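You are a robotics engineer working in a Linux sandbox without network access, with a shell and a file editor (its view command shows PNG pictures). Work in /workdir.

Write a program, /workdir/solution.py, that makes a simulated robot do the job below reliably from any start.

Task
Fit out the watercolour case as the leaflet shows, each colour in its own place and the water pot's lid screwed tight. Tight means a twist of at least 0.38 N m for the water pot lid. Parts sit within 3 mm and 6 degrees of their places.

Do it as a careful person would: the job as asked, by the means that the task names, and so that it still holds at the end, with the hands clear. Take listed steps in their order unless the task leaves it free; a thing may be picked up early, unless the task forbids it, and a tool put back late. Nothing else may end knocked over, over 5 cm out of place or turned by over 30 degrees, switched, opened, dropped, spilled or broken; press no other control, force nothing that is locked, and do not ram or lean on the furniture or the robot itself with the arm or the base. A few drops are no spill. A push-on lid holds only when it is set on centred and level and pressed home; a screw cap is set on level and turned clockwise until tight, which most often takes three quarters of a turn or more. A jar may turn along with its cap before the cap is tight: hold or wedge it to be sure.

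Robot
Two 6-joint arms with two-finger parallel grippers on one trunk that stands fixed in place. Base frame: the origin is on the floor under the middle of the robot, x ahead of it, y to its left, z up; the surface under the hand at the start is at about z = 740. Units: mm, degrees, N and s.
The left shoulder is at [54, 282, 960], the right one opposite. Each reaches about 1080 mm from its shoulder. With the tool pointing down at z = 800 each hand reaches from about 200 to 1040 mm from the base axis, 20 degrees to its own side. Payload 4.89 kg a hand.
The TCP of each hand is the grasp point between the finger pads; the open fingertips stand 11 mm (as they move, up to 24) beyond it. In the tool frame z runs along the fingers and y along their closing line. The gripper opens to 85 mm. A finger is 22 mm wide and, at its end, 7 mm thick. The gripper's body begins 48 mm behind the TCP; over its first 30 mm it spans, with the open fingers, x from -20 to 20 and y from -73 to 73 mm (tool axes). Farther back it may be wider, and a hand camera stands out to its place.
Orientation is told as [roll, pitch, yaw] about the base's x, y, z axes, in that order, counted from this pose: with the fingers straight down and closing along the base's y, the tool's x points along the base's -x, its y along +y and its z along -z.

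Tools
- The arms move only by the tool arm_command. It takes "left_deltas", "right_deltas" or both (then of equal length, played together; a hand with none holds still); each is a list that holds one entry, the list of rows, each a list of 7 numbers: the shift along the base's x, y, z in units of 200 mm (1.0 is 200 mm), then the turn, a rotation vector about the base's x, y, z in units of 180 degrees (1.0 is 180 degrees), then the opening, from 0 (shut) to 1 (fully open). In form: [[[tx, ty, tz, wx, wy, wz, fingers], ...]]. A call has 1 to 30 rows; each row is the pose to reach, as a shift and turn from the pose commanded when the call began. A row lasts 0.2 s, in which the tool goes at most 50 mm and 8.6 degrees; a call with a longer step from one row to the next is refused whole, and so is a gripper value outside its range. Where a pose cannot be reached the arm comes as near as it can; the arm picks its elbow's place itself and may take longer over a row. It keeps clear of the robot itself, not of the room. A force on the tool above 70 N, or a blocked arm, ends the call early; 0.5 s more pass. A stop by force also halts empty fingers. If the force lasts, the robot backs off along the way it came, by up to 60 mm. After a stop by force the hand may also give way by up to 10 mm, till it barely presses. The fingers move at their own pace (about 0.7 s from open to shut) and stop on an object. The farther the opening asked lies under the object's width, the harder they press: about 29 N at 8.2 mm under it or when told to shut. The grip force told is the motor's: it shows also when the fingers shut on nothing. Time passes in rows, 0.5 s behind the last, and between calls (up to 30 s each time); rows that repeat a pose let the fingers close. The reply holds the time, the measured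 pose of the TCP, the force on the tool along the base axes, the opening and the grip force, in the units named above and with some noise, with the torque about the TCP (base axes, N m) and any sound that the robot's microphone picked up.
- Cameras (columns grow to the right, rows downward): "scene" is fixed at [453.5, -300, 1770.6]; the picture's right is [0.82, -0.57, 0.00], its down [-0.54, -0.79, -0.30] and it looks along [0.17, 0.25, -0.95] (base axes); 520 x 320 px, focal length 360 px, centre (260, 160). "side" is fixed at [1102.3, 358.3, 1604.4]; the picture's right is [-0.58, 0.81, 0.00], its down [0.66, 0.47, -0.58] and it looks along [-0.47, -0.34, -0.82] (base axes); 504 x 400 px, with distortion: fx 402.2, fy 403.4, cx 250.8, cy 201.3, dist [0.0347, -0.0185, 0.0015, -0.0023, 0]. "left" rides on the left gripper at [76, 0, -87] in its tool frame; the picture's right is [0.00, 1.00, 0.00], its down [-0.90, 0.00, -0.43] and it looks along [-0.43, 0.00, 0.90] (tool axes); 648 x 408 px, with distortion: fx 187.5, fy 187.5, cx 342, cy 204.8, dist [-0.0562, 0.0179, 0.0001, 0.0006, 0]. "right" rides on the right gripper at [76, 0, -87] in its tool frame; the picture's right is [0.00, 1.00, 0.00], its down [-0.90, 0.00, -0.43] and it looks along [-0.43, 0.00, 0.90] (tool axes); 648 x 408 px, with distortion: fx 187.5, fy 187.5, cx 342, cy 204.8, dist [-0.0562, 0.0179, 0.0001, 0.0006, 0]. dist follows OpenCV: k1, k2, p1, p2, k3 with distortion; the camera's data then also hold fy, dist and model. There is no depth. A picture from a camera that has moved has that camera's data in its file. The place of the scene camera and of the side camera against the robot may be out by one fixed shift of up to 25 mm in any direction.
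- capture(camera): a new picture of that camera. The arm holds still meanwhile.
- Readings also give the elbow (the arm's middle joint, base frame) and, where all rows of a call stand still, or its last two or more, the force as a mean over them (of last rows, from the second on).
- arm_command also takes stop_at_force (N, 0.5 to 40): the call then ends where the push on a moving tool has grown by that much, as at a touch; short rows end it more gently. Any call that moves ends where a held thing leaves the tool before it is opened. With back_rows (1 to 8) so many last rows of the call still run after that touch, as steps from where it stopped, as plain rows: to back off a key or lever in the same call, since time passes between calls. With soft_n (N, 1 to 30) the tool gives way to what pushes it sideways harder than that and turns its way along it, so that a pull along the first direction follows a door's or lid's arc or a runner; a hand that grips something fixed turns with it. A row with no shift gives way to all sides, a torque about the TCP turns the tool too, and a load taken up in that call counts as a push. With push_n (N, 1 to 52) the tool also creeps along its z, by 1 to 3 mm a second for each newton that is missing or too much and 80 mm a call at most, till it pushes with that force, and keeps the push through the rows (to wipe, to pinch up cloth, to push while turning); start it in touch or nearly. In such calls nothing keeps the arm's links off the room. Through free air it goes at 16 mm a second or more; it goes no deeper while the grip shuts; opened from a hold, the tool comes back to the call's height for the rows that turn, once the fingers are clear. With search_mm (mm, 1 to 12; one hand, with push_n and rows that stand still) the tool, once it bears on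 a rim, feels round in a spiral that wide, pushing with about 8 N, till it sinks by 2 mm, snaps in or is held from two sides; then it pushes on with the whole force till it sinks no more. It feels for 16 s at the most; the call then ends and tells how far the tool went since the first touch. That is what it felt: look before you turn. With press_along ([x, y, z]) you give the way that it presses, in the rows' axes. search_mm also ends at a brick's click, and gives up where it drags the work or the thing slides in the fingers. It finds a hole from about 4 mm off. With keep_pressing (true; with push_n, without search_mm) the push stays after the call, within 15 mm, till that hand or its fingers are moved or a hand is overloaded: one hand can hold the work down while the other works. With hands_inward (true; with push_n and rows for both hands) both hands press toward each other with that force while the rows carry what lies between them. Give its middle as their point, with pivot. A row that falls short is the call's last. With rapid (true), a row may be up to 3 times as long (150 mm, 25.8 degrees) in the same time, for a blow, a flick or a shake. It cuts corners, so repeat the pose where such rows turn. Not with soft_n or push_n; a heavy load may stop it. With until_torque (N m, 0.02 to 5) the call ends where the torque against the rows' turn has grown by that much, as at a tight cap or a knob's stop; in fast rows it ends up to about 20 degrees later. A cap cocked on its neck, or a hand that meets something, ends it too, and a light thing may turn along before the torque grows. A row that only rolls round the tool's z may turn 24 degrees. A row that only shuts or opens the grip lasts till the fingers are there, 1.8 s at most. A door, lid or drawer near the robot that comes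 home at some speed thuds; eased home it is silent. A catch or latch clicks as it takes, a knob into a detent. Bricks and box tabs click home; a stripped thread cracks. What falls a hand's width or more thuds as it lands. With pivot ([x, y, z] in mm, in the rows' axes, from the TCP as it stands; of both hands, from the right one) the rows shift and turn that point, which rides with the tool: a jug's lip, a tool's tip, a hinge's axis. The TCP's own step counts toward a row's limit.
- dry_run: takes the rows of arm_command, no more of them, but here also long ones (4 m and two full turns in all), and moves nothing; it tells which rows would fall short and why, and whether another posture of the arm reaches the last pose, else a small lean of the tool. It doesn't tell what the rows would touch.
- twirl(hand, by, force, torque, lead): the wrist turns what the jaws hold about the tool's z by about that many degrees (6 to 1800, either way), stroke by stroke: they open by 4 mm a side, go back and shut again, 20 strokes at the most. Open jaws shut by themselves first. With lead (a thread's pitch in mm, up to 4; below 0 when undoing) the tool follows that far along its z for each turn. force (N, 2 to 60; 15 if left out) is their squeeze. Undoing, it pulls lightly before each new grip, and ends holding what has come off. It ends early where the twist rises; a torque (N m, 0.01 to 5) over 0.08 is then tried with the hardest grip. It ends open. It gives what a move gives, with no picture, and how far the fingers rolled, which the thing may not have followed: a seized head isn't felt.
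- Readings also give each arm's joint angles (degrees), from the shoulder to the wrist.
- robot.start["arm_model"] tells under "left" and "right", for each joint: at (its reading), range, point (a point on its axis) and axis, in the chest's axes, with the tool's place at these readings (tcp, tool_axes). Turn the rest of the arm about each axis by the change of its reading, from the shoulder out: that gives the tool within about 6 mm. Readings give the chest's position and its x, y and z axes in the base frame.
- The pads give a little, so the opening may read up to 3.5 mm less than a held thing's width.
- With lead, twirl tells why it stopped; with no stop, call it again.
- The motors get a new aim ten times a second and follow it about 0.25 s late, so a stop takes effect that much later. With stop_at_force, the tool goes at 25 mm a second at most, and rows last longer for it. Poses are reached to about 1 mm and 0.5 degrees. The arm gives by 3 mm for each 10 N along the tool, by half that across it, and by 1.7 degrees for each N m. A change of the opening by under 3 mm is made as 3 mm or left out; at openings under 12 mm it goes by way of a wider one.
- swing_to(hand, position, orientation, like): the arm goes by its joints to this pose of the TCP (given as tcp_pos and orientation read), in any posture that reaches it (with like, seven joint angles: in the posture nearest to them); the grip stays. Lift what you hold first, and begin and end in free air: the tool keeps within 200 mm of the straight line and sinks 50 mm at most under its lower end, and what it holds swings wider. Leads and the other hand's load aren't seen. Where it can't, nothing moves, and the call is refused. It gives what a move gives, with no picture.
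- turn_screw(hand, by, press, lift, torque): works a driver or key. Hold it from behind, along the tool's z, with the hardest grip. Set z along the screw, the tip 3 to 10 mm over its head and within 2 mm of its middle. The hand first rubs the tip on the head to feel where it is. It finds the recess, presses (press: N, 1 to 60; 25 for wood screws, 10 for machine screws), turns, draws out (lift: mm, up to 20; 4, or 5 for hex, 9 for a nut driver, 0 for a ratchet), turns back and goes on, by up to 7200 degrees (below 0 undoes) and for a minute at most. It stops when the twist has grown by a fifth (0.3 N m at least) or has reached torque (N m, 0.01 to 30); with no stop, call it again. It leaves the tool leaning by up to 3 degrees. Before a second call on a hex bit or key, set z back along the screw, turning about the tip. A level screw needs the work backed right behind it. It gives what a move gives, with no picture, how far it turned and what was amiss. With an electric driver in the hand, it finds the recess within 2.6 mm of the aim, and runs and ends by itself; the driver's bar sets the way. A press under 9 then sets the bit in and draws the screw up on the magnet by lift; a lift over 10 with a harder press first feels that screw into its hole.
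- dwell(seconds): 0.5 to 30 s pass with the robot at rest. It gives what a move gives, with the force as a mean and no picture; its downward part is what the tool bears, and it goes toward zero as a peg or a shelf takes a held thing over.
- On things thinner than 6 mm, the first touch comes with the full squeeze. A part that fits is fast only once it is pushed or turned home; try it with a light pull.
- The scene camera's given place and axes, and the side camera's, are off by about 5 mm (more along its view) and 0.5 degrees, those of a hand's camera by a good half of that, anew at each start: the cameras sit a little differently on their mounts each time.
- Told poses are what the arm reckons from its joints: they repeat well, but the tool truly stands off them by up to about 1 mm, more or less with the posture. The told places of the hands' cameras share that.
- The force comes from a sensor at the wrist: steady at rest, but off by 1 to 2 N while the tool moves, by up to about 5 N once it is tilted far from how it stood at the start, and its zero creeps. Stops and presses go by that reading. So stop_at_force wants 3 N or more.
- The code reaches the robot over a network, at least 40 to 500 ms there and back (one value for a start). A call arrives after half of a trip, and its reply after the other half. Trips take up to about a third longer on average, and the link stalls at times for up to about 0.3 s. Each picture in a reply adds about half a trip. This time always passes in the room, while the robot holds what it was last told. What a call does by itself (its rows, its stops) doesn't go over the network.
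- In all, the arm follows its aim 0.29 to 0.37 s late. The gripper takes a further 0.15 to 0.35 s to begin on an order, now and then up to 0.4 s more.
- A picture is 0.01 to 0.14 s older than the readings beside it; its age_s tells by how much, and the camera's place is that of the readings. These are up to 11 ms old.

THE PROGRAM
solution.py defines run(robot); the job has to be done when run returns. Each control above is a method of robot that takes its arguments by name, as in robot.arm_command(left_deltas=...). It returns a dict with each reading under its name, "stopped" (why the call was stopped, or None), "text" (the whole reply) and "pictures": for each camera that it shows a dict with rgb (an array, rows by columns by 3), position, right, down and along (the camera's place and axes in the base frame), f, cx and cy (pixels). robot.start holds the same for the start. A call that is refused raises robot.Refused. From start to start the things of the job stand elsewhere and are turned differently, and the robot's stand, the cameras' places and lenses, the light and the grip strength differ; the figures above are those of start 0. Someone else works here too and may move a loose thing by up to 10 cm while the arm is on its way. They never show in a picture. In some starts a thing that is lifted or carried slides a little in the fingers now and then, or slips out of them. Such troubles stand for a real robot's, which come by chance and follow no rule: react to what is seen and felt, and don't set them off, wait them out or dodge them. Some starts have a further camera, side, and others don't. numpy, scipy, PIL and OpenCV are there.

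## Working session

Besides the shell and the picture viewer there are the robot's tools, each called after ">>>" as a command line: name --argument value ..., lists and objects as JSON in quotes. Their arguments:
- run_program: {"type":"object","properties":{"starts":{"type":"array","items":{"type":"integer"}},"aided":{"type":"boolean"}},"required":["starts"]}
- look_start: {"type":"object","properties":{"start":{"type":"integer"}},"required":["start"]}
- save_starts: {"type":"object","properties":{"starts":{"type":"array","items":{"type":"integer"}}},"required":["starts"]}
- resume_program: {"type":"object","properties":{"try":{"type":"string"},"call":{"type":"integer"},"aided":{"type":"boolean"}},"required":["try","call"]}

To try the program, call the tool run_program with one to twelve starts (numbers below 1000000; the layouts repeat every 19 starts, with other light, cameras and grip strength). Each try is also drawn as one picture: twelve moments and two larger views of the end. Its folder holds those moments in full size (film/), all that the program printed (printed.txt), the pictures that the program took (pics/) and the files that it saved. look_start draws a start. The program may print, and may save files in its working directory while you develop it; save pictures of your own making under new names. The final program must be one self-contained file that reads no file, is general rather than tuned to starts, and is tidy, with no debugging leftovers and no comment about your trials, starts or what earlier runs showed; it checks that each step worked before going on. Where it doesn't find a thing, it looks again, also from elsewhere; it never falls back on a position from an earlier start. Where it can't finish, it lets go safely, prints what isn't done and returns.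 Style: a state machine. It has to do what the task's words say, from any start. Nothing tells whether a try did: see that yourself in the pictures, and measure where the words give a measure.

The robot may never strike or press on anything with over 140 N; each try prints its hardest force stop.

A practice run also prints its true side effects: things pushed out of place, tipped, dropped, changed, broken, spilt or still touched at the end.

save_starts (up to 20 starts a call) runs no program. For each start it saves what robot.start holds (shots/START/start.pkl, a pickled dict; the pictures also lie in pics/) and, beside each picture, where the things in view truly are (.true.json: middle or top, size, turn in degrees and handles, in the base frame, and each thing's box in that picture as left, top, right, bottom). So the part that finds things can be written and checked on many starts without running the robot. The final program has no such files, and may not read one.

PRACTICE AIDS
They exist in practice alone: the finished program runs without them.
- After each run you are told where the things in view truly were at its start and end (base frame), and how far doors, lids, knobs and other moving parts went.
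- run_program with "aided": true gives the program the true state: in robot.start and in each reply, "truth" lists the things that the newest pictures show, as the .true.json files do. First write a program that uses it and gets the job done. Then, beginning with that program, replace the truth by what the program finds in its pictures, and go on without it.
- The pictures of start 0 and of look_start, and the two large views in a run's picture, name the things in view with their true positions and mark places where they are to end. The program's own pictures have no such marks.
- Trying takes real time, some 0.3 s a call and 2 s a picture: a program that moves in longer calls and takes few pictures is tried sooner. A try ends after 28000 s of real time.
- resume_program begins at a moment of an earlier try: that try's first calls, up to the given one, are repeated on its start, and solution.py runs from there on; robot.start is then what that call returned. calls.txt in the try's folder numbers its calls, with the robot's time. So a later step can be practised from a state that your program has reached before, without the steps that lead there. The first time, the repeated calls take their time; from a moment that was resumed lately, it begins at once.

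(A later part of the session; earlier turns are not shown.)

```bash
cd /workdir; cat src/7_arm.py src/8_plan.py
```

```text
# ---------------------------------------------------------------- the arms

class Setback(Exception):
    """Something went otherwise than planned."""


class Arm:
    """One arm: its readings, its commanded pose (aim), its reach and its camera."""

    def __init__(self, robot, name):
        start = robot.start
        self.robot, self.name, self.side = robot, name, 1 if name == 'left' else -1
        self.shoulder = np.add(start['arm_model'][name]['point'][0], start['chest position'])
        self.mount, self.wood = np.eye(4), np.ones(3)
        self.read(start)
        self.aim, self.opening = self.pose, FULL_OPENING

    def read(self, reply):
        roll, pitch, yaw = reply[f'{self.name}_orientation']
        self.pose = shift(reply[f'{self.name}_tcp_pos']) @ spin(yaw) @ turn(pitch * Y) @ turn(roll * X) @ DOWN
        self.width, self.squeeze = reply[f'{self.name}_width'], reply[f'{self.name}_grasp_force']
        self.torque = np.array(reply[f'{self.name}_wrist_torque'])

    def wrist(self, position, axis):
        """For a TCP and tool axis: the wrist's joints, its middle link's direction and the arm's stretch."""
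        joint = position - 242 * axis
        x, y, _ = joint - self.shoulder
        azimuth = np.arctan2(y, x) + self.side * np.arcsin(134 / max(np.hypot(x, y), 134))
        across = np.array([-np.sin(azimuth), np.cos(azimuth), 0])
        link = unit(np.cross(axis, across))
        way = joint - 100 * link - self.shoulder
        joints = joint - np.array([0 * link, 100 * link, 100 * link - 127 * self.side * across])
        return joints, link, np.linalg.norm(way - (way @ across) * across)

    def roll(self, tool):
        """The last joint's angle at this pose."""
        _, link, _ = self.wrist(place_of(tool), tool[:3, 2])
        return np.degrees(np.arctan2(-link @ tool[:3, 1], -link @ tool[:3, 0]))

    def posed(self, position, axis, roll):
        _, link, _ = self.wrist(position, axis)
        tool = shift(position)
        tool[:3, :3] = np.c_[-link, np.cross(link, axis), axis]
        return tool @ spin(-roll)

    def reaches(self, tool, slack=0):
        return self.wrist(place_of(tool), tool[:3, 2])[2] < 809 + slack and abs(self.roll(tool)) < 168 + slack

    def room(self, tool, obstacles, limit, load=()):
        """How far the hand, the wrist and a load stay from the obstacles at this pose, up to a limit."""
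        points = np.vstack([hand_points(round(self.opening)), np.reshape(load, (-1, 3))])
        joints = self.wrist(place_of(tool), tool[:3, 2])[0]
        return min(obstacles.gap(carry(tool, points), limit), obstacles.gap(joints, limit + 60) - 60)

    def drawn_in(self, tool):
        """The pose, moved toward the shoulder as far as the arm's length demands."""
        joints, _, stretch = self.wrist(place_of(tool), tool[:3, 2])
        return shift(unit((self.shoulder - joints[0]) * [1, 1, 0]) * 1.1 * max(0, stretch - 806)) @ tool

    def line(self, start, goal, step, arc=8):
        """Poses along a straight line, in steps that a row can take and with the roll kept in range."""
        ends = np.array([[*place_of(pose), *pose[:3, 2], self.roll(pose)] for pose in (start, goal)])
        count = max(1, int(np.ceil(np.linalg.norm(ends[1, :3] - ends[0, :3]) / step)))
        while True:
            poses = [self.posed(p[:3], unit(p[3:6]), p[6]) for p in np.linspace(*ends, count + 1)]
            widest = max(angle_apart(a, b) for a, b in zip(poses, poses[1:]))
            if widest < arc + 0.2:
                return poses[1:]
            count = int(count * widest / arc) + 1

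    def play(self, poses, **options):
        """Runs through poses in as few calls as may be; tells whether a stop that was asked for ended it."""
        while poses:
            batch = list(itertools.takewhile(lambda pose: angle_apart(self.aim, pose) < 150, poses[:30]))
            rows = [[*place_of(pose - self.aim) / 200, *turn_of(pose @ inverse(self.aim)) / 180,
                     self.opening / FULL_OPENING] for pose in batch]
            try:
                reply = self.robot.arm_command(**{f'{self.name}_deltas': [np.array(rows).tolist()]}, **options)
            except self.robot.Refused as refusal:
                raise Setback(f'a move was refused: {refusal}') from refusal
            self.read(reply)
            poses, self.aim = poses[len(batch):], batch[-1]
            if reply['stopped']:
                self.aim = self.pose
                if 'asked' in reply['stopped'] or 'search_mm' in options and 'sank' in reply['stopped']:
                    return True
                raise Setback(reply['stopped'])
        return False

    def go(self, *goals):
        """Moves through free air, pausing at each corner."""
        legs = zip((self.aim,) + goals, goals)
        self.play([pose for start, goal in legs for pose in self.line(start, goal, 45) + [goal]])
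        error = place_of(self.pose - self.aim)
        if np.linalg.norm(error) > 5 or angle_apart(self.pose, self.aim) > 4:
            self.aim = self.pose
            raise Setback(f'the {self.name} arm fell short')
        self.aim = shift(0.3 * error) @ self.aim

    def withdraw(self, way):
        """Leaves what it has touched, gently at first."""
        near = shift(9 * unit(way)) @ self.aim
        self.play(self.line(self.aim, near, 3) + self.line(near, self.drawn_in(shift(way) @ self.aim), 15))
        self.aim = self.pose

    def feel(self, goal, creep, step, force):
        """Moves toward a goal, in short steps over the last stretch; tells whether something was touched."""
        way = place_of(goal - self.aim)
        near = shift(-unit(way) * min(creep, 0.9 * np.linalg.norm(way))) @ goal
        return self.play(self.line(self.aim, near, 4.5) + self.line(near, goal, step), stop_at_force=force)

    def press(self, poses, force, **options):
        """Runs through poses while pushing along the tool, then takes the push off; gives the torque under it."""
        ended = self.play(poses, push_n=force, **options)
        torque = self.torque
        if not ended:
            self.aim = self.pose @ shift(0.3 * force * Z)
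            self.play([self.pose])
        return torque

    def idle_torque(self):
        """The mean of a few readings at rest."""
        readings = []
        for _ in range(4):
            self.play([self.aim])
            readings.append(self.torque)
        return np.mean(readings, 0)

    def is_laden(self):
        """Whether the jaws press on something."""
        return self.squeeze > 3 and self.width > 8

    def set_jaws(self, opening):
        self.opening = float(np.clip(opening, 0, FULL_OPENING))
        self.play([self.aim] * 2)

    def look(self):
        """A picture, with the camera placed by the tool's reading so that seeing and gripping agree."""
        picture = self.robot.capture(camera=self.name)['pictures'][self.name]
        picture = dict(picture, position=carry(self.pose, CAMERA_AT))
        hand = moved(self.pose, finger_blocks(self.width) + palm_blocks(self.width))
        return View(picture, self.mount, hand, self.wood)


# ---------------------------------------------------------------- planning

Grip = namedtuple('Grip', 'pose width opening')
Plan = namedtuple('Plan', 'arm grip target purpose')
SEAT, LAY, NUDGE = 'seat', 'lay', 'nudge'
HOVER, RELEASE_GAP, STEEPEST = 45.0, 7.0, 60.0


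@functools.lru_cache(maxsize=None)
def handholds(kind, seating):
    """The ways to hold a kind: the tool's poses in its frame, the widths, and how much each is disliked."""
    is_long = kind.size[0] > 100
    sides = [spin(yaw) for yaw in range(0, 360, 15 if kind.is_round else 180 if seating or is_long else 90)]
    if kind is PAN and not seating:
        sides += [turn(90 * X), turn(-90 * X)]
    most = kind.leans if seating or is_long else 180
    depth = POT.depth if kind is SHUT_POT and not seating else kind.depth
    found = []
    for side, lean, offset, ease in itertools.product(sides, range(-most, most + 1, 5), kind.offsets, (0, 1.5)):
        along, across = np.abs(side[:3, :2]).argmax(0)
        width, aside = kind.size[across], offset * kind.size[along] * np.eye(3)[along]
        pose = shift(aside) @ side @ turn(lean * Y) @ DOWN @ shift((depth - ease - fingertip(width)) * Z)
        found.append((pose, width, 2 * ease + 6 * abs(offset - kind.offsets[0]) + 0.2 * abs(lean) * seating
                      + 9 * (across == 2)))
    return tuple(np.array(column) for column in zip(*found))


def rolled(grip, degrees):
    """A part's attitude when rolled from upright about the closing line; if held by top and bottom, about its y."""
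    closing = grip.pose[:3, 1]
    return turn(degrees * (closing if abs(closing[2]) < 0.5 else Y))


class Planner:
    """Works out how to take a part and where to put it: into its seat, or down again in a better way."""

    def __init__(self, scene, arms, part):
        self.scene, self.arms, self.part, self.kind = scene, arms, part, part.kind
        self.obstacles = scene.obstacles(but=part)

    def allows(self, arm, tool, opening, width):
        return (arm.reaches(tool) and self.obstacles.clear(carry(tool, finger_points(opening, width)), 1.0)
                and self.obstacles.clear(carry(tool, palm_points(opening)), 4.0)
                and self.obstacles.clear(arm.wrist(place_of(tool), tool[:3, 2])[0], 62))

    def can_take(self, arm, grip, pose):
        tools = (pose @ grip.pose @ shift(-back * Z) for back in (0, 15, HOVER))
        return all(self.allows(arm, tool, grip.opening, grip.width) for tool in tools)

    def can_put(self, arm, grip, target):
        tool = target @ grip.pose
        return arm.reaches(shift(25 * Z) @ tool) and self.allows(arm, tool, grip.width + RELEASE_GAP, grip.width)

    def grips(self, pose, seating):
        """Yields arms and grips for the part at this pose, the handiest first; obstacles are not heeded."""
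        poses, widths, costs = handholds(self.kind, seating)
        tools = pose @ poses
        tilts = np.degrees(np.arccos(np.clip(-tools[:, 2, 2], -1, 1)))
        leans = np.degrees(np.arccos(np.clip(-poses[:, 2, 2], -1, 1)))
        costs = costs + 0.05 * tilts + 0.04 * np.abs(leans) + 6 * np.abs(tools[:, 2, 1])
        for miss in self.part.misses:
            costs = costs + 2 * (np.abs(tools - miss)[:, :3].max(1) < [0.1, 0.1, 0.1, 2]).all(1)
        options = []
        for arm in self.arms:
            turning = 3 - np.einsum('ij,nij->n', arm.aim[:3, :3], tools[:, :3, :3])
            effort = costs + 0.5 * np.sqrt(np.abs(turning)) + distance(arm.aim, pose) / 300
            options += [(effort[i] + tight, arm, Grip(poses[i], widths[i], widths[i] + gap))
                        for i in np.flatnonzero(tilts <= STEEPEST + 0.5) if arm.reaches(tools[i])
                        for gap, tight in ((14, 0), (9, 1), (6, 3))]
        for _, arm, grip in sorted(options, key=lambda option: option[0]):
            yield arm, grip

    def seat_for(self, arm, grip):
        """The pose in its seat to which this arm can bring the part, or None."""
        seat, kind = self.scene.seat(self.part), self.kind
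        to_be_turned = kind in (LID, SHUT_POT) and not self.part.is_tight
        if to_be_turned and arm.name != 'right' or angle_between(grip.pose[:3, 2], -Z) > kind.leans + 8:
            return None
        targets = [seat @ spin(yaw - kind.is_round * heading_of(grip.pose)) for yaw in kind.turns]
        if not kind.is_round:
            targets.sort(key=lambda target: abs(arm.roll(target @ grip.pose) - 0.5 * arm.roll(arm.aim)))
        return next((target for target in targets if self.can_put(arm, grip, target)), None)

    def direct(self, pose):
        for arm, grip in self.grips(pose, True):
            target = self.seat_for(arm, grip)
            if target is not None and self.can_take(arm, grip, pose):
                return Plan(arm, grip, target, SEAT)
        return None

    def spots(self):
        """Free places on the mat, the handiest first."""
        standing, seat = Obstacles(self.scene.standing(but=self.part)), self.scene.seat(self.part)
        places = [self.scene.station @ shift(x, y, 0) for x in range(-135, 60, 25) for y in range(-385, 386, 22)]
        rooms = np.array([standing.gap(place_of(place) + 7 * Z, 65) for place in places])
        ways = np.array([distance(place, seat) + distance(place, self.part.pose) for place in places])
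        spots = []
        for i in np.argsort(0.04 * ways - rooms):
            if rooms[i] > 33 and all(distance(places[i], spot) > 45 for spot in spots):
                spots.append(places[i])
        return spots

    def rests(self, arm, grip, roll):
        """Yields ways to lay the part down, rolled so far from upright: where it is let go, and how it then lies."""
        floor = Obstacles([block(-900, 900, -900, 900, -900, 0)])
        for amiss in (0, 10, -10) + (20, -20) * (roll == 0 and self.kind is PAN):
            held, lying = (shift(self.kind.height(a) * Z) @ a for a in (rolled(grip, roll + amiss), rolled(grip, roll)))
            points = carry(held @ grip.pose, np.vstack([finger_points(grip.width + RELEASE_GAP, grip.width),
                                                        palm_points(grip.width + RELEASE_GAP)]))
            if angle_between((held @ grip.pose)[:3, 2], -Z) > STEEPEST + 0.5 or not floor.clear(points, 1.0):
                continue
            for spot in self.spots:
                frames = sorted((spot @ spin(yaw) for yaw in range(0, 360, 30)),
                                key=lambda frame: abs(arm.roll(frame @ held @ grip.pose)))
                fitting = (frame for frame in frames
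                           if self.can_put(arm, grip, frame @ held) and self.lies_free(frame @ lying))
                for frame in itertools.islice(fitting, 2):
                    yield frame @ held, frame @ lying

    def lies_free(self, pose):
        points = carry(shift(12 * Z) @ pose, skin(self.kind.body, 12.0))
        over_mat = Obstacles(moved(self.scene.station @ shift(0, 0, 20), [(MAT[0], MAT[1] + [-8, -8, 100])]))
        return self.obstacles.clear(points, 6) and not any(over_mat.clear(point, 0.1) for point in points[::3])

    def leads_on(self, pose, rolls):
        """Whether the part can be dealt with from this pose, with so many more re-layings."""
        if tilt_of(pose) > 45:
            return rolls > 0 and self.detour(pose, rolls - 1) is not None
        return self.direct(pose) is not None and not (self.part.is_doubtful() and not self.peeps(pose))

    def rest_for(self, arm, grip, rolls, options=(0,)):
        for roll in options:
            for held, lying in itertools.islice(self.rests(arm, grip, roll), 30 if roll == 0 else 3):
                if self.leads_on(lying, rolls):
                    return held
        return None

    def detour(self, pose, rolls=2):
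        """A plan to lay the part down again: upright if that can be done, else on the way to it."""
        for options in ((0,), (90, -90), (180,))[:rolls + 1]:
            takes = ((arm, grip) for arm, grip in self.grips(pose, False)
                     if any(angle_between((rolled(grip, roll) @ grip.pose)[:3, 2], -Z) < STEEPEST + 20
                            for roll in options) and self.can_take(arm, grip, pose))
            for arm, grip in itertools.islice(takes, 60):
                target = self.rest_for(arm, grip, rolls, options)
                if target is not None:
                    return Plan(arm, grip, target, LAY)
        return None

    def nudge(self, pose):
        """A plan to slide a part that the fingertips barely reach, between open jaws, to where it can be held."""
        body, handy = skin(self.kind.body, 12.0), {}
        for arm, grip in self.grips(pose, False):
            grip = grip._replace(pose=grip.pose @ shift(-1.5 * Z))
            closing = (pose @ grip.pose)[:3, 1]
            if abs(closing[2]) > 0.3 or grip.opening > grip.width + 9 or not self.can_take(arm, grip, pose):
                continue
            for way in np.outer([25, -25], closing * [1, 1, 0]).round():
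                target = shift(way) @ pose
                if tuple(way) not in handy:
                    points = carry(target, body)
                    is_borne = not any(self.obstacles.clear(point - 25 * Z, 0) for point in points)
                    handy[tuple(way)] = is_borne and self.obstacles.clear(points + 3 * Z, 2) and self.detour(target)
                if handy[tuple(way)] and self.allows(arm, target @ grip.pose, grip.opening, grip.opening):
                    return Plan(arm, grip, target, NUDGE)
        return None

    def peeps(self, pan):
        """For each free side of a flat pan, an arm and a pose from which its camera sees the rim from close by."""
        options = []
        for yaw in yaw_of(pan if pan[2, 2] > 0 else pan @ DOWN) + np.arange(0, 360, 90):
            tool = shift(place_of(pan)) @ spin(yaw) @ shift(-45, 0, 58) @ turn(-45 * Y) @ DOWN @ shift(-CAMERA_AT)
            arms = [arm for arm in self.arms if arm.reaches(tool) and arm.room(tool, self.obstacles, 8) >= 8]
            if arms:
                options.append((min(arms, key=lambda arm: distance(arm.aim, pan)), tool))
        return sorted(options, key=lambda option: distance(option[0].aim, pan) + abs(option[0].roll(option[1])))


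def route(arm, goal, ground, obstacles, load):
    """Corners of a free way to a goal: short hops go straight, all else passes over the tallest part."""
    def raised(tool, height, back):
        lowest = carry(tool, np.vstack([hand_points(round(arm.opening)), np.reshape(load, (-1, 3))]))[:, 2].min()
        return arm.drawn_in(shift(-back, 0, max(0, ground + height - lowest)) @ tool)

    start = arm.aim
    margin = 0.8 * min(arm.room(tool, obstacles, 15, load) for tool in (start, goal)) - 0.3
    ways = [[goal]] * int(distance(start, goal) < 30 and angle_apart(start, goal) < 30)
    for height, back in ((50, 0), (70, 0), (100, 0), (100, 70), (150, 140), (220, 220)):
        ways.append([raised(start, height, 0), raised(start, height, back),
                     raised(goal, height, back), raised(goal, height, 0), goal])
    for way in ways:
        way = [b for a, b in zip([start] + way, way) if not np.allclose(a, b, atol=1e-3)] or [goal]
        poses = (pose for a, b in zip([start] + way, way) for pose in arm.line(a, b, 20))
        if all(arm.reaches(pose, 6) and arm.room(pose, obstacles, 15, load) >= margin for pose in poses):
            return way
    raise Setback(f'the {arm.name} arm has no free way')


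def vantage(arm, point, height, obstacles):
    """A pose from which the arm's camera looks down on a point from about this height, or None."""
    for back, up in itertools.product(range(20, 300, 30), (0, 40)):
        lean = max(0, np.degrees(np.arctan2(back, height + up)) - 15)
        tool = shift(point + [-back, 0, height + up]) @ turn(-lean * Y) @ DOWN @ shift(-CAMERA_AT)
        if arm.reaches(tool) and arm.room(tool, obstacles, 25) >= 25:
            return tool
    return None


def side_views(arm, hover, obstacles):
    """Free poses beside a hovering one, from which the camera sees the same place from another angle."""
    shifts = ((-95, 35), (-95, -35), (0, 75), (0, -75), (50, 0))
    tools = [shift(20 * Z) @ hover @ shift(x, y, 0) for x, y in shifts] + [shift(-60, 0, 40) @ hover]
    return [tool for tool in map(arm.drawn_in, tools) if arm.reaches(tool) and arm.room(tool, obstacles, 15) >= 15]


Clamp = namedtuple('Clamp', 'pot holder headings')


def plan_clamp(planner, left, right, grip):
    """Where the right hand can hold the pot out by its lid for the left to take it, and the stroke it then has."""
    for spot, height, heading in itertools.product(planner.spots, (62, 81), (-25, -35, -45, -55, -15)):
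        foot = shift(place_of(spot) + height * Z) @ spin(heading)
        pot = foot @ shift(SHUT_POT.size[2] / 2 * Z)
        holder = foot @ shift(8, 0, 18) @ turn(-65 * Y) @ DOWN @ shift(11, 0, -fingertip(36))
        turners = {yaw: put_at(spin(heading + yaw) @ DOWN, place_of(pot @ grip.pose)) for yaw in range(225, 134, -10)}
        headings = [heading + yaw for yaw, tool in turners.items()
                    if right.reaches(tool) and right.roll(tool) > 0 and right.room(tool, planner.obstacles, 8) >= 8]
        if len(headings) > 7 and all(left.reaches(tool) and left.room(tool, planner.obstacles, 8) >= 8
                                     for tool in (holder, holder @ shift(-100 * Z))):
            return Clamp(pot, holder, (headings[0], headings[-1]))
    return None
```

```bash
cd /workdir; cat src/9_job.py
```

```text
# ---------------------------------------------------------------- the job

MOST_SETBACKS, MOST_TRIES, MOST_SEARCHES, MOST_PROBES = 40, 20, 4, 16
TWISTS = 0.53, 0.49, 0.46, 0.43  # N m: well over what is asked, less so each time that the pot turns in the left hand

# Where the left camera goes to be calibrated on the case: x, y, z, heading, roll and pitch. The right one mirrors it.
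STUDY_POSES = ((-50, 20, 200, 0, 0, 0), (-20, 60, 200, -100, 0, 0), (-20, -20, 200, 70, 0, 0),
               (-130, 40, 180, -20, 0, -25), (-40, 140, 200, 0, -25, 0))


class Job:
    """The state machine: each state is a method that gives the next state, or None at the end."""

    def __init__(self, robot):
        self.arms = self.left, self.right = Arm(robot, 'left'), Arm(robot, 'right')
        self.scene = self.part = self.plan = self.lid_plan = self.clamp = self.unsure_at = None
        self.holding = False
        self.setbacks = self.searches = self.inspections = 0

    def run(self):
        state = self.set_up
        while state:
            try:
                state = state()
            except (Setback, ValueError) as setback:
                print(f'Setback{f" with the {self.part.step.name}" if self.part else ""}: {setback}')
                self.setbacks += 1
                if self.setbacks > MOST_SETBACKS + 3:
                    break
                state = self.recover if self.scene else self.set_up
        undone = [part.step.name for part in self.scene.parts if not part.seated] if self.scene else ['everything']
        print(f'Not done: {", ".join(undone)}.' if undone else 'The case is fitted out.')

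    # ------------------------------------------------------------ moving about

    def move(self, arm, goal, extra=()):
        """Takes an arm to a goal, with what it holds and round all that is known."""
        carrying = self.holding and arm is self.plan.arm
        load = carry(inverse(self.plan.grip.pose), skin(self.part.kind.body, 12.0)) if carrying else ()
        obstacles = self.scene.obstacles(but=self.part if self.holding else None, extra=extra)
        arm.go(*route(arm, goal, self.scene.station[2, 3], obstacles, load))

    def park(self, arm):
        place = shift(480, 520 * arm.side, 1050) @ DOWN
        if distance(arm.aim, place) > 10:
            self.move(arm, place) if self.scene else arm.go(place)

    def travel(self, arm, goal):
        """Takes an arm to a goal once the other one is out of its way."""
        self.park(self.right if arm is self.left else self.left)
        self.move(arm, goal)

    def tour(self, arm, points, height):
        """Pictures of points, which are given in the station's frame."""
        views = []
        arm.opening = FULL_OPENING
        for x, y in points:
            tool = vantage(arm, carry(self.scene.station, [x, y, 0]), height, self.scene.obstacles())
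            if tool is not None:
                self.travel(arm, tool)
                views.append(arm.look())
        return views

    def sweep(self, arm, height=210, offset=0):
        """Pictures of an arm's half of the table."""
        rows = [(-110, y) for y in (60, 190, 320, 450)] + [(60, y) for y in (450, 320, 190, 60)]
        return self.tour(arm, [(x + offset / 2, arm.side * (y - offset)) for x, y in rows], height)

    def views_of(self, pose, reach, height):
        """Pictures from round a place."""
        x, y, _ = place_of(inverse(self.scene.station) @ pose)
        arm = min(self.arms, key=lambda a: np.linalg.norm(a.shoulder - place_of(pose)))
        return self.tour(arm, [(min(x + reach * i, 90), y + 1.2 * reach * j)
                               for i, j in ((-1, -1), (-1, 1), (1, 1), (1, -1))], height)

    # ------------------------------------------------------------ finding things

    def find_case(self, arm):
        """The case's rough pose, from high over the table."""
        views = []
        for x, y in ((560, 150), (620, -40), (700, 60)):
            arm.go(shift(x, y * arm.side, 1150 + 0.5 * (x - 560)) @ DOWN @ shift(-CAMERA_AT))
            views.append(arm.look())
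            guesses = spot(CASE, views, (350, 1050, -500, 500), MAT_HEIGHT, range(-180, 180, 4), 3)
            for guess in itertools.islice(guesses, 3):
                case, share = fit(CASE, guess, views, [20, 20, 6, 0.01, 0.01, 5], reaches=(5, 4, 3, 2, 2))
                if share > 0.4:
                    return put_at(case, [*case[:2, 3], MAT_HEIGHT])
        raise Setback('the case is not in sight')

    def study_case(self, arm, case):
        """Calibrates the arm's camera on the case and notes the mat's colour; gives the case and the pictures."""
        views, s = [], arm.side
        for x, y, z, heading, roll, pitch in STUDY_POSES:
            camera = shift(place_of(case) + [x, y * s, z]) @ turn([roll * s, pitch, 0]) @ spin(heading * s) @ DOWN
            arm.go(arm.drawn_in(camera @ shift(-CAMERA_AT)))
            views.append(arm.look())
        case, arm.mount, share = calibrate(case, views)
        if share < 0.4:
            raise Setback('the case was not seen clearly')
        mat = carry(case, [[x, s * y, 0] for x in range(-160, 80, 12) for y in range(170, 410, 12)])
        arm.wood = np.median(np.vstack([sample(view.rgb, view.project(mat[view.sees(mat)])[0]) for view in views]), 0)
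        for view in views:
            view.wood = arm.wood
        return case, views

    def set_up(self):
        """Finds the case, calibrates both cameras on it and surveys the table."""
        self.scene, views = None, []
        self.park(self.right)
        case = self.find_case(self.left)
        for arm in self.arms:
            if self.scene:
                self.park(self.left)
            case, pictures = self.study_case(arm, case)
            self.scene = Scene(midway(self.scene.case, case) if self.scene else case)
            views += pictures + self.sweep(arm)
        self.scene.survey(views)
        return self.choose

    def seek(self):
        """Looks round the place of a setback, or else over the whole table, each time from elsewhere."""
        if self.unsure_at is not None:
            place, self.unsure_at = self.unsure_at, None
            views = self.views_of(place, 55, 190)
        else:
            self.searches += 1
            if self.searches == MOST_SEARCHES - 1:
                self.scene.reconsider()
            height, offset = ((190, 40), (160, -20), (220, 65))[self.searches % 3]
            views = [view for arm in self.arms for view in self.sweep(arm, height, offset)]
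        self.scene.follow_case(self.scene.best_views(views, self.scene.case))
        self.scene.survey(views)
        return self.choose

    # ------------------------------------------------------------ taking a part

    def due_parts(self):
        """The leaflet's next part; but first what is in the way, and all pans that have yet to show their colour."""
        loose = [part for part in self.scene.parts if not part.seated]
        known = [part for part in loose if part.pose is not None]
        urgent = [part for part in known if part.in_the_way] \
            + [part for part in known if part.is_doubtful() and loose[0].kind is PAN]
        return urgent or loose[:1]

    def choose(self):
        """Picks the part to deal with next, or looks round first if something is missing."""
        if self.setbacks >= MOST_SETBACKS:
            return self.finish
        if self.unsure_at is not None:
            return self.seek
        if all(part.seated for part in self.scene.parts):
            return self.inspect
        self.part = part = self.due_parts()[0]
        missing = any(other.pose is None for other in self.scene.parts)
        if self.searches < (MOST_SEARCHES if part.pose is None or part.is_miscast() else missing):
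            return self.seek
        part.tries += 1
        return self.finish if part.pose is None or part.tries > MOST_TRIES else self.look

    def make_plan(self):
        """Plans the part's next move; gives the arm for it and the pose over the grip."""
        part, planner = self.part, Planner(self.scene, self.arms, self.part)
        to_seat = not (part.is_doubtful() or part.in_the_way)
        self.plan = to_seat and planner.direct(part.pose) or planner.detour(part.pose) or planner.nudge(part.pose)
        if not self.plan:
            self.unsure_at = part.pose
            self.scene.make_room(part)
            if part.tries % 4 == 0:
                self.scene.refute(part)
            raise Setback('no way to take it')
        return self.plan.arm, part.pose @ self.plan.grip.pose @ shift(-HOVER * Z)

    def look(self):
        """Measures the part from beside and from above the place of the grip."""
        part, scene = self.part, self.scene
        arm, hover = self.make_plan()
        arm.opening, views = self.plan.grip.opening, []
        for tool in side_views(arm, hover, scene.obstacles())[:1] + [hover]:
            self.travel(arm, tool)
            views.append(arm.look())
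        sighting = scene.sight(part, part.pose, views)
        if sighting.share < LEAST_SHARE + 0.07:
            self.unsure_at = part.pose
            scene.refute(part)
            raise Setback('it is not where it was seen')
        part.take(sighting)
        scene.deal_colours()
        if scene.judge(part, views) or part not in self.due_parts():
            return self.choose
        if part.is_doubtful() and tilt_of(part.pose) < 8 and Planner(scene, self.arms, part).peeps(part.pose):
            return self.peep
        taker, start = self.make_plan()
        is_there = taker is arm and distance(start, hover) < 15 and angle_apart(start, hover) < 25
        if not is_there:
            return self.choose
        return self.nudge if self.plan.purpose == NUDGE else self.take

    def peep(self):
        """Tells a pan of pale paint from one that lies upside down; the light may hide the cake from one side."""
        pan, signs = self.part, []
        for arm, tool in Planner(self.scene, self.arms, pan).peeps(pan.pose):
            self.travel(arm, tool)
            view = arm.look()
            pose, share = fit(PAN.shape, pan.pose, [view], [1, 1, 0.01, 0.01, 0.01, 2], reaches=(6, 4, 3))
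            if share > 0.2:
                signs.append(cake_sign(pose, view))
                if len(signs) > 1 or signs[0] > 1:
                    pan.cake_signs[0] = max(signs)
                if max(signs) > 1:
                    break
        if signs and not pan.shows_cake():
            pan.turn_over()
        self.scene.deal_colours()
        return self.choose

    def holds(self):
        """Whether the jaws stand at the width of the part."""
        width, kind = self.plan.grip.width, self.part.kind
        return -kind.give * kind.stretch(width) < self.plan.arm.width - width < 2.5

    def miss(self, grip, trouble):
        """Notes a grip that failed, so that another is tried next; gives the setback."""
        self.part.misses.append(self.part.pose @ grip.pose)
        self.unsure_at = self.part.pose
        return Setback(trouble)

    def enclose(self, arm, grip):
        """Brings the open fingers down on both sides of the part."""
        tool = self.part.pose @ grip.pose
        arm.opening = grip.opening
        self.move(arm, tool @ shift((10 - HOVER) * Z))
        if arm.feel(tool, 16, 2.5, 6) and np.linalg.norm(place_of(tool - arm.pose)) > 2:
            arm.withdraw(-35 * tool[:3, 2])
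            raise self.miss(grip, 'the fingers met something')

    def grasp(self, arm, grip):
        self.enclose(arm, grip)
        self.holding, kind = True, self.part.kind
        arm.set_jaws(grip.width - kind.squeeze * kind.stretch(grip.width))
        if not self.holds():
            self.let_go(arm, grip.opening)
            raise self.miss(grip, 'the grip missed')

    def nudge(self):
        """Slides the part along between the open fingers, to be taken anew."""
        part, (arm, grip, target, _) = self.part, self.plan
        self.enclose(arm, grip)
        way = place_of(target - part.pose)
        arm.feel(shift(way + unit(way) * (grip.opening - grip.width) / 2) @ arm.aim, 30, 2, 8)
        arm.go(shift(-unit(way) * (grip.opening - grip.width) / 2) @ arm.aim)
        part.pose = put_at(part.pose, [*(arm.pose @ inverse(grip.pose))[:2, 3], part.pose[2, 3]])
        arm.withdraw(HOVER * Z)
        return self.choose

    def take(self):
        """Grips the part and lifts it; a round part is first centred by a grip across the one that counts."""
        part, (arm, grip, _, purpose) = self.part, self.plan
        if purpose == SEAT and part.kind.is_round and tilt_of(part.pose) < 3:
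            planner = Planner(self.scene, self.arms, part)
            crosswise = (grip._replace(pose=spin(yaw) @ grip.pose) for yaw in (90, -90, 75, -75, 60, -60))
            for across in itertools.islice((g for g in crosswise if planner.can_take(arm, g, part.pose)), 1):
                self.grasp(arm, across)
                self.let_go(arm, across.opening)
        self.grasp(arm, grip)
        arm.withdraw(40 * Z)
        if not self.holds():
            raise Setback('it slid in the fingers')
        return self.clamp_pot if purpose == SEAT and part.kind is SHUT_POT and not part.is_tight else self.bring

    def let_go(self, arm, opening):
        arm.set_jaws(opening)
        self.holding = False
        arm.withdraw(HOVER * Z)

    # ------------------------------------------------------------ putting it down

    def bring(self):
        """Takes the part over its target; over a seat, looks where the case now stands."""
        part, scene, (arm, grip, target, purpose) = self.part, self.scene, self.plan
        self.travel(arm, shift(25 * Z) @ target @ grip.pose)
        if not self.holds():
            raise Setback('it left the fingers')
        if purpose == LAY:
            return self.lay
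        part.pose = arm.pose @ inverse(grip.pose)
        if not scene.follow_case([arm.look()]):
            self.unsure_at = scene.case
            raise Setback('the case is not where it was')
        self.plan = Plan(arm, grip, Planner(scene, self.arms, part).seat_for(arm, grip), SEAT)
        if self.plan.target is None:
            raise Setback('its seat is out of reach')
        if np.linalg.norm(place_of(shift(25 * Z) @ self.plan.target @ grip.pose - arm.pose)) > 12:
            part.tries += 1
            return self.bring if part.tries <= MOST_TRIES else self.recover
        return self.set_lid_on if part.kind is LID else self.seat

    def lower(self, depth):
        """Lowers the part on its target till it touches; gives how far above the target it then is."""
        arm, grip, target, _ = self.plan
        tool = target @ grip.pose
        arm.go(shift(18 * Z) @ tool)
        arm.feel(shift(-depth * Z) @ tool, 8 + depth, 1, 4)
        return arm.pose[2, 3] - tool[2, 3]

    def lay(self):
        """Lays the part down on the mat, to be taken anew."""
        part, (arm, grip, target, _) = self.part, self.plan
        self.lower(3)
        part.pose, part.in_the_way = lying_flat(part.kind, target, [self.scene.station[2, 3]]), False
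        self.let_go(arm, grip.width + RELEASE_GAP)
        return self.choose

    def seat(self):
        """Lowers the part into its seat; if it catches on the rim, feels round for the way in."""
        part, (arm, grip, target, _) = self.part, self.plan
        height = self.lower(3)
        if height > 1.5:
            arm.press([arm.aim] * 3, 8, search_mm=2.5 if part.kind.is_round and height < 5 else 4)
            height = arm.pose[2, 3] - (target @ grip.pose)[2, 3]
        if height > 2.5:
            arm.withdraw(30 * Z)
            self.unsure_at = target
            raise Setback('it does not go into its seat')
        part.pose = target
        self.let_go(arm, grip.width + RELEASE_GAP)
        return self.check

    def check(self):
        """Makes sure that the part lies in its seat; a rail, which will bear the pans, is seen from all sides."""
        part, scene = self.part, self.scene
        part.seated = True
        if part.kind is RAIL or not scene.is_seated(part, [self.plan.arm.look()]):
            self.unsure_at = part.pose
            self.seek()
        if not part.seated:
            raise Setback('it does not lie in its seat')
        self.searches = 0
        return self.choose

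    # ------------------------------------------------------------ the lid

    def set_lid_on(self):
        """Sets the lid on the pot; where it comes down on the rim, the tilting torque tells which way the neck is."""
        arm, grip, target, _ = self.plan
        tool = target @ grip.pose
        arm.go(shift(18 * Z) @ tool)
        idle, rim = arm.idle_torque(), -np.inf
        for _ in range(MOST_PROBES):
            arm.go(shift(5 * Z) @ tool)
            if not arm.feel(shift(-10 * Z) @ tool, 15, 1, 4):
                arm.withdraw(35 * Z)
                self.unsure_at = target
                raise Setback('the pot is not under it')
            rim = max(rim, arm.pose[2, 3])
            lever = np.cross(Z, arm.press([arm.aim] * 6, 12) - idle)
            if arm.pose[2, 3] < max(tool[2, 3] - 4.2, rim - 3.8):
                return self.start_thread
            tool = shift(place_of(arm.pose - tool) * [1, 1, 0] + 0.7 * unit(lever)) @ tool
            arm.go(shift(4 * Z) @ arm.aim)
        return self.lift_pot

    def start_thread(self):
        """Turns the lid on while the pot stands in its ring, with the tool in line with the pot."""
        arm, grip, target, _ = self.plan
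        tool = target @ grip.pose
        if distance(arm.pose, tool) > 1.8:
            arm.set_jaws(grip.opening)
            arm.go(put_at(tool, [*tool[:2, 3], arm.pose[2, 3]]))
            arm.set_jaws(grip.width - LID.squeeze)
        arm.press([arm.aim @ spin(yaw) for yaw in np.arange(7.5, 211, 7.5)], 10)
        return self.lift_pot

    def lift_pot(self):
        """Lifts the lid; that the pot hangs on it shows when the other hand takes hold."""
        arm, grip, _, _ = self.lid_plan = self.plan
        self.part.pose = arm.pose @ inverse(grip.pose)
        self.part = self.scene.join(self.part)
        self.plan = Plan(arm, grip._replace(pose=inverse(self.part.pose) @ arm.pose), None, SEAT)
        arm.withdraw(60 * Z)
        return self.clamp_pot

    def hand_blocks(self, arm):
        return moved(arm.aim, palm_blocks(FULL_OPENING) + HOUSING + moved(inverse(self.plan.grip.pose), SHUT_POT.body))

    def clamp_pot(self):
        """The left hand takes the pot that hangs from the right."""
        left, right, grip = self.left, self.right, self.plan.grip
        left.opening = 56
        clamp = plan_clamp(Planner(self.scene, self.arms, self.part), left, right, grip)
        if not clamp:
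            raise Setback('no room for both hands')
        tool = clamp.pot @ grip.pose
        self.travel(right, spin_about(tool, np.mean(clamp.headings) - heading_of(tool)))
        if not self.holds():
            raise Setback('it left the fingers')
        self.move(left, clamp.holder @ shift(-100 * Z), self.hand_blocks(right))
        self.clamp = clamp
        if left.feel(clamp.holder, 30, 3, 6):
            raise Setback('the left fingers met something')
        left.set_jaws(0)
        if left.width < 25:
            self.unsure_at = self.scene.seat(self.part)
            self.part, self.plan = self.scene.split(self.part), self.lid_plan
            raise Setback('the pot does not hang on it')
        return self.tighten

    def tighten(self):
        """Turns the lid stroke by stroke till it is tight; where the pot turns along, the left hand grips it anew."""
        arm, (first, last) = self.right, self.clamp.headings
        place, twists = place_of(arm.aim) + 2.5 * Z, list(TWISTS)
        for stroke in range(16):
            begin, end = (shift(place - min(1.5, 0.25 * stroke) * Z) @ spin(yaw) @ DOWN for yaw in (first, last))
            arm.set_jaws(50)
            arm.go(begin)
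            arm.set_jaws(0)
            if not self.holds():
                raise Setback('the lid is not between the fingers')
            slack = arm.torque[2]
            if not arm.play(arm.line(begin, end, 45, 5) + [end], until_torque=0.15):
                continue
            for _ in range(min(11, int(wrap(heading_of(arm.aim) - last) / 2) + 1)):
                arm.play([arm.aim @ spin(2)] * 2)
                if abs(arm.torque[2] - slack) >= twists[0]:
                    self.part.is_tight = True
                    return self.hand_back
            if wrap(heading_of(arm.aim) - last) > 0:
                self.left.set_jaws(48)
                self.left.set_jaws(0)
                twists = twists[1:] or twists
        raise Setback('the lid does not get tight')

    def unclamp(self):
        self.left.set_jaws(56)
        self.left.withdraw(-100 * self.left.aim[:3, 2])
        self.clamp = None
        self.move(self.left, shift(480, 520, 1050) @ DOWN, self.hand_blocks(self.right))

    def hand_back(self):
        """The right hand takes the shut pot over, to put it back into its ring."""
        arm, clamp = self.right, self.clamp
        arm.set_jaws(50)
        arm.go(put_at(spin(np.mean(clamp.headings)) @ DOWN, place_of(arm.aim)))
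        arm.set_jaws(0)
        grip = self.plan.grip._replace(pose=inverse(clamp.pot) @ arm.pose)
        self.plan = Plan(arm, grip, Planner(self.scene, self.arms, self.part).seat_for(arm, grip), SEAT)
        self.unclamp()
        if self.plan.target is None:
            raise Setback('no way back to the ring')
        return self.bring

    # ------------------------------------------------------------ setbacks and the end

    def recover(self):
        """Lays down what is still held, or notes where it was lost; then looks round there."""
        if self.clamp:
            self.right.set_jaws(0)
            if not self.holds():
                self.left.feel(shift(-100 * Z) @ self.left.aim, 50, 2, 4)
            self.unclamp()
        if self.holding:
            part, (arm, grip, _, _) = self.part, self.plan
            arm.play([arm.aim])
            part.pose = arm.pose @ inverse(grip.pose)
            if self.holds():
                planner = Planner(self.scene, self.arms, part)
                rests = itertools.chain.from_iterable(planner.rests(arm, grip, roll) for roll in (0, 90, -90, 180))
                self.plan = Plan(arm, grip, next(rests, [None])[0], LAY)
                if self.plan.target is not None and self.setbacks <= MOST_SETBACKS + 1:
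                    return self.bring
            if arm.is_laden():
                arm.feel(shift(-200 * Z) @ arm.aim, 200, 3, 4)
            self.unsure_at, part.pose = part.pose, None
            self.let_go(arm, grip.opening)
        return self.choose

    def inspect(self):
        """Looks the whole case over once more."""
        self.part, self.unsure_at, self.inspections = None, self.scene.case, self.inspections + 1
        self.seek()
        return self.finish if all(part.seated for part in self.scene.parts) or self.inspections > 3 else self.choose

    def finish(self):
        """Takes both hands clear."""
        for arm in self.arms:
            self.park(arm)
        return None


def run(robot):
    Job(robot).run()
```

```bash
cd /workdir; cat rv.py t_sur2.py s24.py shim.py mk.py; ls runs | tail -30
```

```text
from dev import *
from PIL import Image
class Lazy(dict):
    def __missing__(e,k):
        assert k=='view'
        p=dict(e['pic']); p['rgb']=np.array(Image.open(e['file']).convert('RGB'))
        return View(p,e['mount'],moved(e['tool'],finger_blocks(e['width'])+palm_blocks(e['width'])),e['wood'])
def load(run):
    V=pickle.load(open(f'/workdir/runs/{run}/V.pkl','rb')); out={}
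    fs=sorted((f for f in glob.glob(f'/workdir/runs/{run}/pics/*.png') if '/000_' not in f),key=lambda f:int(f.split('/')[-1].split('_')[0]))
    for e,f in zip(V,fs):
        assert e['hand'] in f; out[e['n']]=Lazy(e,file=f)
    for h in ('left','right'):
        L=[e for e in out.values() if e['hand']==h]
        for e in L: e['wood'],e['mount']=L[-1]['wood'],L[-1]['mount']
    return out
def show(ims,c=2,name='a'): cv2.imwrite(f'/workdir/v/{name}.png',grid(ims,c)[...,::-1])
def tpose(t):
    return t
def plot(xs,ys,title='',lo=0,hi=255,w=300,h=220,mean=True):
    im=np.full((h,w,3),255,np.uint8); X_=((xs-xs[0])/(xs[-1]-xs[0])*(w-1)); rng=np.random.default_rng(1)
    for g in np.arange(np.ceil(xs[0]),xs[-1],2): cv2.line(im,(int(np.interp(g,xs,X_)),0),(int(np.interp(g,xs,X_)),h),(150,150,150) if g==0 else (230,230,230),1)
    f=lambda y:np.c_[X_,(hi-y)/(hi-lo)*h].round().astype(np.int32)
    for y in ys[::max(1,len(ys)//20)]: cv2.polylines(im,[f(y)],False,[int(c) for c in rng.integers(60,230,3)],1,cv2.LINE_AA)
    if len(ys) and mean: cv2.polylines(im,[f(np.mean(ys,0))],False,(0,0,0),2,cv2.LINE_AA)
    cv2.putText(im,title,(3,h-5),0,.45,(0,0,0),1); im[:,0]=0; im[0]=0; return im
def crop(v,point,blocks=(),s=3,r=50):
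    c=v.project(np.array(point,float))[0].astype(int).clip(0,[647,407])
    im=wire(v,blocks,s); return np.pad(im,((r*s,r*s),(r*s,r*s),(0,0)))[c[1]*s:c[1]*s+2*r*s,c[0]*s:c[0]*s+2*r*s]
from s24 import *
def report(sc,T):
    out=''
    for p in sc.parts:
        nm=p.step.name
        if p.pose is None: out+=' MISSING '+nm; continue
        c=[t for t in T if nm.split()[-1] in t['name'].split()[-1:]]
        if c:
            t=min(c,key=lambda t:np.linalg.norm(t['centre']-place_of(p.pose))); e=np.linalg.norm(t['centre']-place_of(p.pose)); tt=t['tilt']; tp=tilt_of(p.pose)
            if p.kind is PAN and p.is_pale(): tt=min(tt,180-tt); tp=min(tp,180-tp)
            if e>3 or abs(tt-tp)>9 or (p.kind is PAN and not p.is_doubtful() and nm.split()[0] not in t['name']): out+=' [%s/%s s%.2f at%s e%.1f tilt %d/%d%s]'%(nm,t['name'].split()[0],p.share,place_of(p.pose).round(),e,tilt_of(p.pose),t['tilt'],' ?' if p.is_doubtful() else '')
        elif tilt_of(p.pose)>5 and p.kind is not BRUSH: out+=' (%s s%.2f t%d)'%(nm,p.share,tilt_of(p.pose))
    return out
if __name__=='__main__':
  for run in sys.argv[1:]:
    V=load(run); es=[e for e in V.values() if e['state']=='set_up']; e1=[e for e in V.values() if e['state']!='set_up'][0]
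    T=list({(t['name'],tuple(np.round(t['centre'],-1))):t for e in es for t in e['truth'] or []}.values())
    vs=[e['view'] for e in es if e['view'].eye[2]<1100]
    sc=Scene(e1['station']); t0=time.time(); sc.survey(vs)
    print(run,len(vs),'%.0fs'%(time.time()-t0),report(sc,T),'| low',sorted((round(float(p.share),2),p.step.name) for p in sc.parts)[:2],flush=True)
from rv import *
import sys
def scene_of(e):
    sc=Scene(e['station']); sc.case=e['case']; steps={s.name:s for s in LEAFLET+[SHUT_POT_STEP]}; sc.parts=[]
    for n,P,se,pa in e['parts']:
        p=Part(steps[n]); p.pose,p.seated,p.paint=P,se,pa; sc.parts.append(p)
    return sc
if __name__=='__main__':
    R={}
    for s in (0,4,5):
        V=load(f'013_start{s}')
        for e in V.values():
            if e['state']=='check':
                sc=scene_of(e); p=[p for p in sc.parts if p.step.name==e['part']][0]
                T,sh=sc.measure(p,[e['view']]); R.setdefault(('check',p.step.name.split()[-1]),[]).append([*sc.misfit(p,T),sh])
        es=[e for e in V.values() if e['state']=='inspect']; sc=scene_of(es[-1]); vs=[e['view'] for e in es]; sc.follow_case(vs)
        for p in sc.parts:
            T,sh=sc.measure(p,sc.best_views(vs,p.pose)); R.setdefault(('insp',p.step.name.split()[-1]),[]).append([*sc.misfit(p,T),sh])
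        if s==int(sys.argv[1]): show([v.rgb for v in vs],2)
    for k,r in sorted(R.items()): r=np.array(r); print(k,len(r),'dist',np.percentile(r[:,0],[50,100]),'ang',np.percentile(r[:,1],[50,100]),'share',np.percentile(r[:,2],[0,50,100]))


# ======== dev shim
import pickle as _pk, time as _tm, traceback as _tb
_log=open('log.txt','w'); _V=[]; _S={'state':'','t':0,'truth':{},'n':0}
def _L(*a): print('%6.1f'%_S['t'],*a,file=_log,flush=True)
def _p(T): return 'None' if T is None else '(%.1f %.1f %.1f|t%.1f y%.1f)'%(*place_of(T),tilt_of(T),yaw_of(T))
def _t(T): return '(%.1f %.1f %.1f|t%.1f h%.1f)'%(*place_of(T),angle_between(T[:3,2],-Z),heading_of(T))
class _R:
    def __init__(s,r): s.r=r; s.start=r.start; s.Refused=r.Refused
    def arm_command(s,**k):
        h='left' if 'left_deltas' in k else 'right'; r=s.r.arm_command(**k); _S['t']=r['t']; _S['n']+=1; rows=k[h+'_deltas'][0]
        _L('   #%d'%_S['n'],h[0],len(rows),{a:b for a,b in k.items() if 'deltas' not in a} or '','o%.0f'%(rows[-1][6]*85),r[h+'_tcp_pos'],r[h+'_orientation'],'F',r[h+'_force'],'T',r[h+'_wrist_torque'],'w',r[h+'_width'],r[h+'_grasp_force'],r['stopped'] or '',
           ' '.join(l for l in r['text'].split('\n') if any(w in l for w in('sound','search','short','felt','heard','note'))))
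        return r
    def capture(s,**k):
        r=s.r.capture(**k); _S['n']+=1; _S['truth']=r.get('truth'); _S['pic']=r['pictures'][k['camera']]; return r
_look=Arm.look
def _lk(a):
    v=_look(a); j=_S['job']; p=j.part; sc=j.scene
    _V.append(dict(note=_S.get('note'),n=_S['n'],hand=a.name,pic={**{k:x for k,x in _S['pic'].items() if k!='rgb'},'position':place_of(v.told)},mount=a.mount,wood=a.wood,tool=a.pose,width=a.width,state=_S['state'],truth=_S['truth'],
        part=p and p.step.name,case=sc and sc.case,station=sc and sc.station,parts=sc and [(q.step.name,q.pose,q.seated,q.paint) for q in sc.parts],plan=j.plan and (j.plan.grip.pose,j.plan.target,j.plan.purpose)))
    _L('   #%d pic'%_S['n'],a.name); _pk.dump(_V,open('V.pkl','wb')); return v
Arm.look=_lk
def _near(T):
    c=[t for t in (_S['truth'] or []) if 'case' not in t['name']]
    if not c or T is None: return ''
    t=min(c,key=lambda t:np.linalg.norm(t['centre']-place_of(T))); e=place_of(T)-t['centre']
    return 'TRUE %s e%s t%s y%s'%(t['name'],e.round(1),t['tilt'],t['yaw']) if np.linalg.norm(e)<25 else ''
def _wrap(name):
    f=getattr(Job,name)
    def g(j):
        _S['state']=name; _L(name,j.part and j.part.step.name,'cpu%.0f'%_tm.process_time())
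        try: r=f(j)
        except Setback as e: _L('  SETBACK',e); raise
        except ValueError: _L('  SETBACK',_tb.format_exc()); raise
        if name in('set_up','seek'):
            _L('  case',_p(j.scene.case),'mounts',[place_of(a.mount).round(1) for a in j.arms])
            for q in j.scene.parts: _L('    ',q.step.name,_p(q.pose),'%.2f'%getattr(q,'share',0),'?' if q.is_doubtful() else '','S' if q.seated else '')
        if name=='look': _L('  seen',_p(j.part.pose),'%.2f'%j.part.share,_near(j.part.pose),'plan',j.plan.arm.name,j.plan.purpose,_t(j.part.pose@j.plan.grip.pose),'>',_t(j.plan.target@j.plan.grip.pose),'w%.0f/%.0f'%j.plan.grip[1:])
        if name=='peep': _L('  shadows',j.part.cake_signs)
        return r
    setattr(Job,name,g)
for _n in 'set_up seek look peep nudge take bring lay seat check set_lid_on start_thread lift_pot clamp_pot tighten hand_back recover inspect finish'.split(): _wrap(_n)
_fc=Scene.follow_case
def _fcase(s,v):
    r=_fc(s,v); j=_S['job']
    if _S['state']=='bring': _L('  held',_near(j.part.pose),'case',_p(j.scene.case))
    return r
Scene.follow_case=_fcase
_lw=Job.lower
def _lower(j,d):
    h=_lw(j,d); _L('  height %.1f'%h); return h
Job.lower=_lower
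_is=Scene.is_seated
def _iss(s,p,v):
    r=_is(s,p,v)
    if not r and p.seated: _L('  NOTSEATED',p.step.name,len(v))
    return r
Scene.is_seated=_iss
def run(robot):
    j=_S['job']=Job(_R(robot))
    try: j.run()
    except Exception: _L(_tb.format_exc()); print(_tb.format_exc()[-600:])
    print('t',_S['t'],'cpu',round(_tm.process_time()))
import glob,sys,os
import re
def text(): return re.sub(r'\n{4,}','\n\n\n',re.sub(r'(\n# -{20,} .*\n)\n(?=\n?(class|def|@))',r'\1\n',''.join(open(f).read().strip('\n')+'\n\n\n' for f in sorted(glob.glob('/workdir/src/[0-9]*.py'))))).rstrip()+'\n'
t='/workdir/.M%d'%os.getpid(); open(t,'w').write(text()); os.replace(t,'/workdir/M.py')
if len(sys.argv)>1:
    open('/workdir/solution.py','w').write(text()+''.join(open(f).read() for f in sys.argv[1:] if f!='final'))
021_start16
021_start18
021_start2
021_start3
022_start100
022_start101
022_start102
022_start103
022_start104
022_start105
022_start106
022_start107
022_start108
022_start109
022_start110
022_start111
023_start126
023_start127
024_start117
024_start121
024_start122
024_start123
024_start124
024_start128
024_start130
024_start132
024_start133
024_start134
024_start135
024_start137
```

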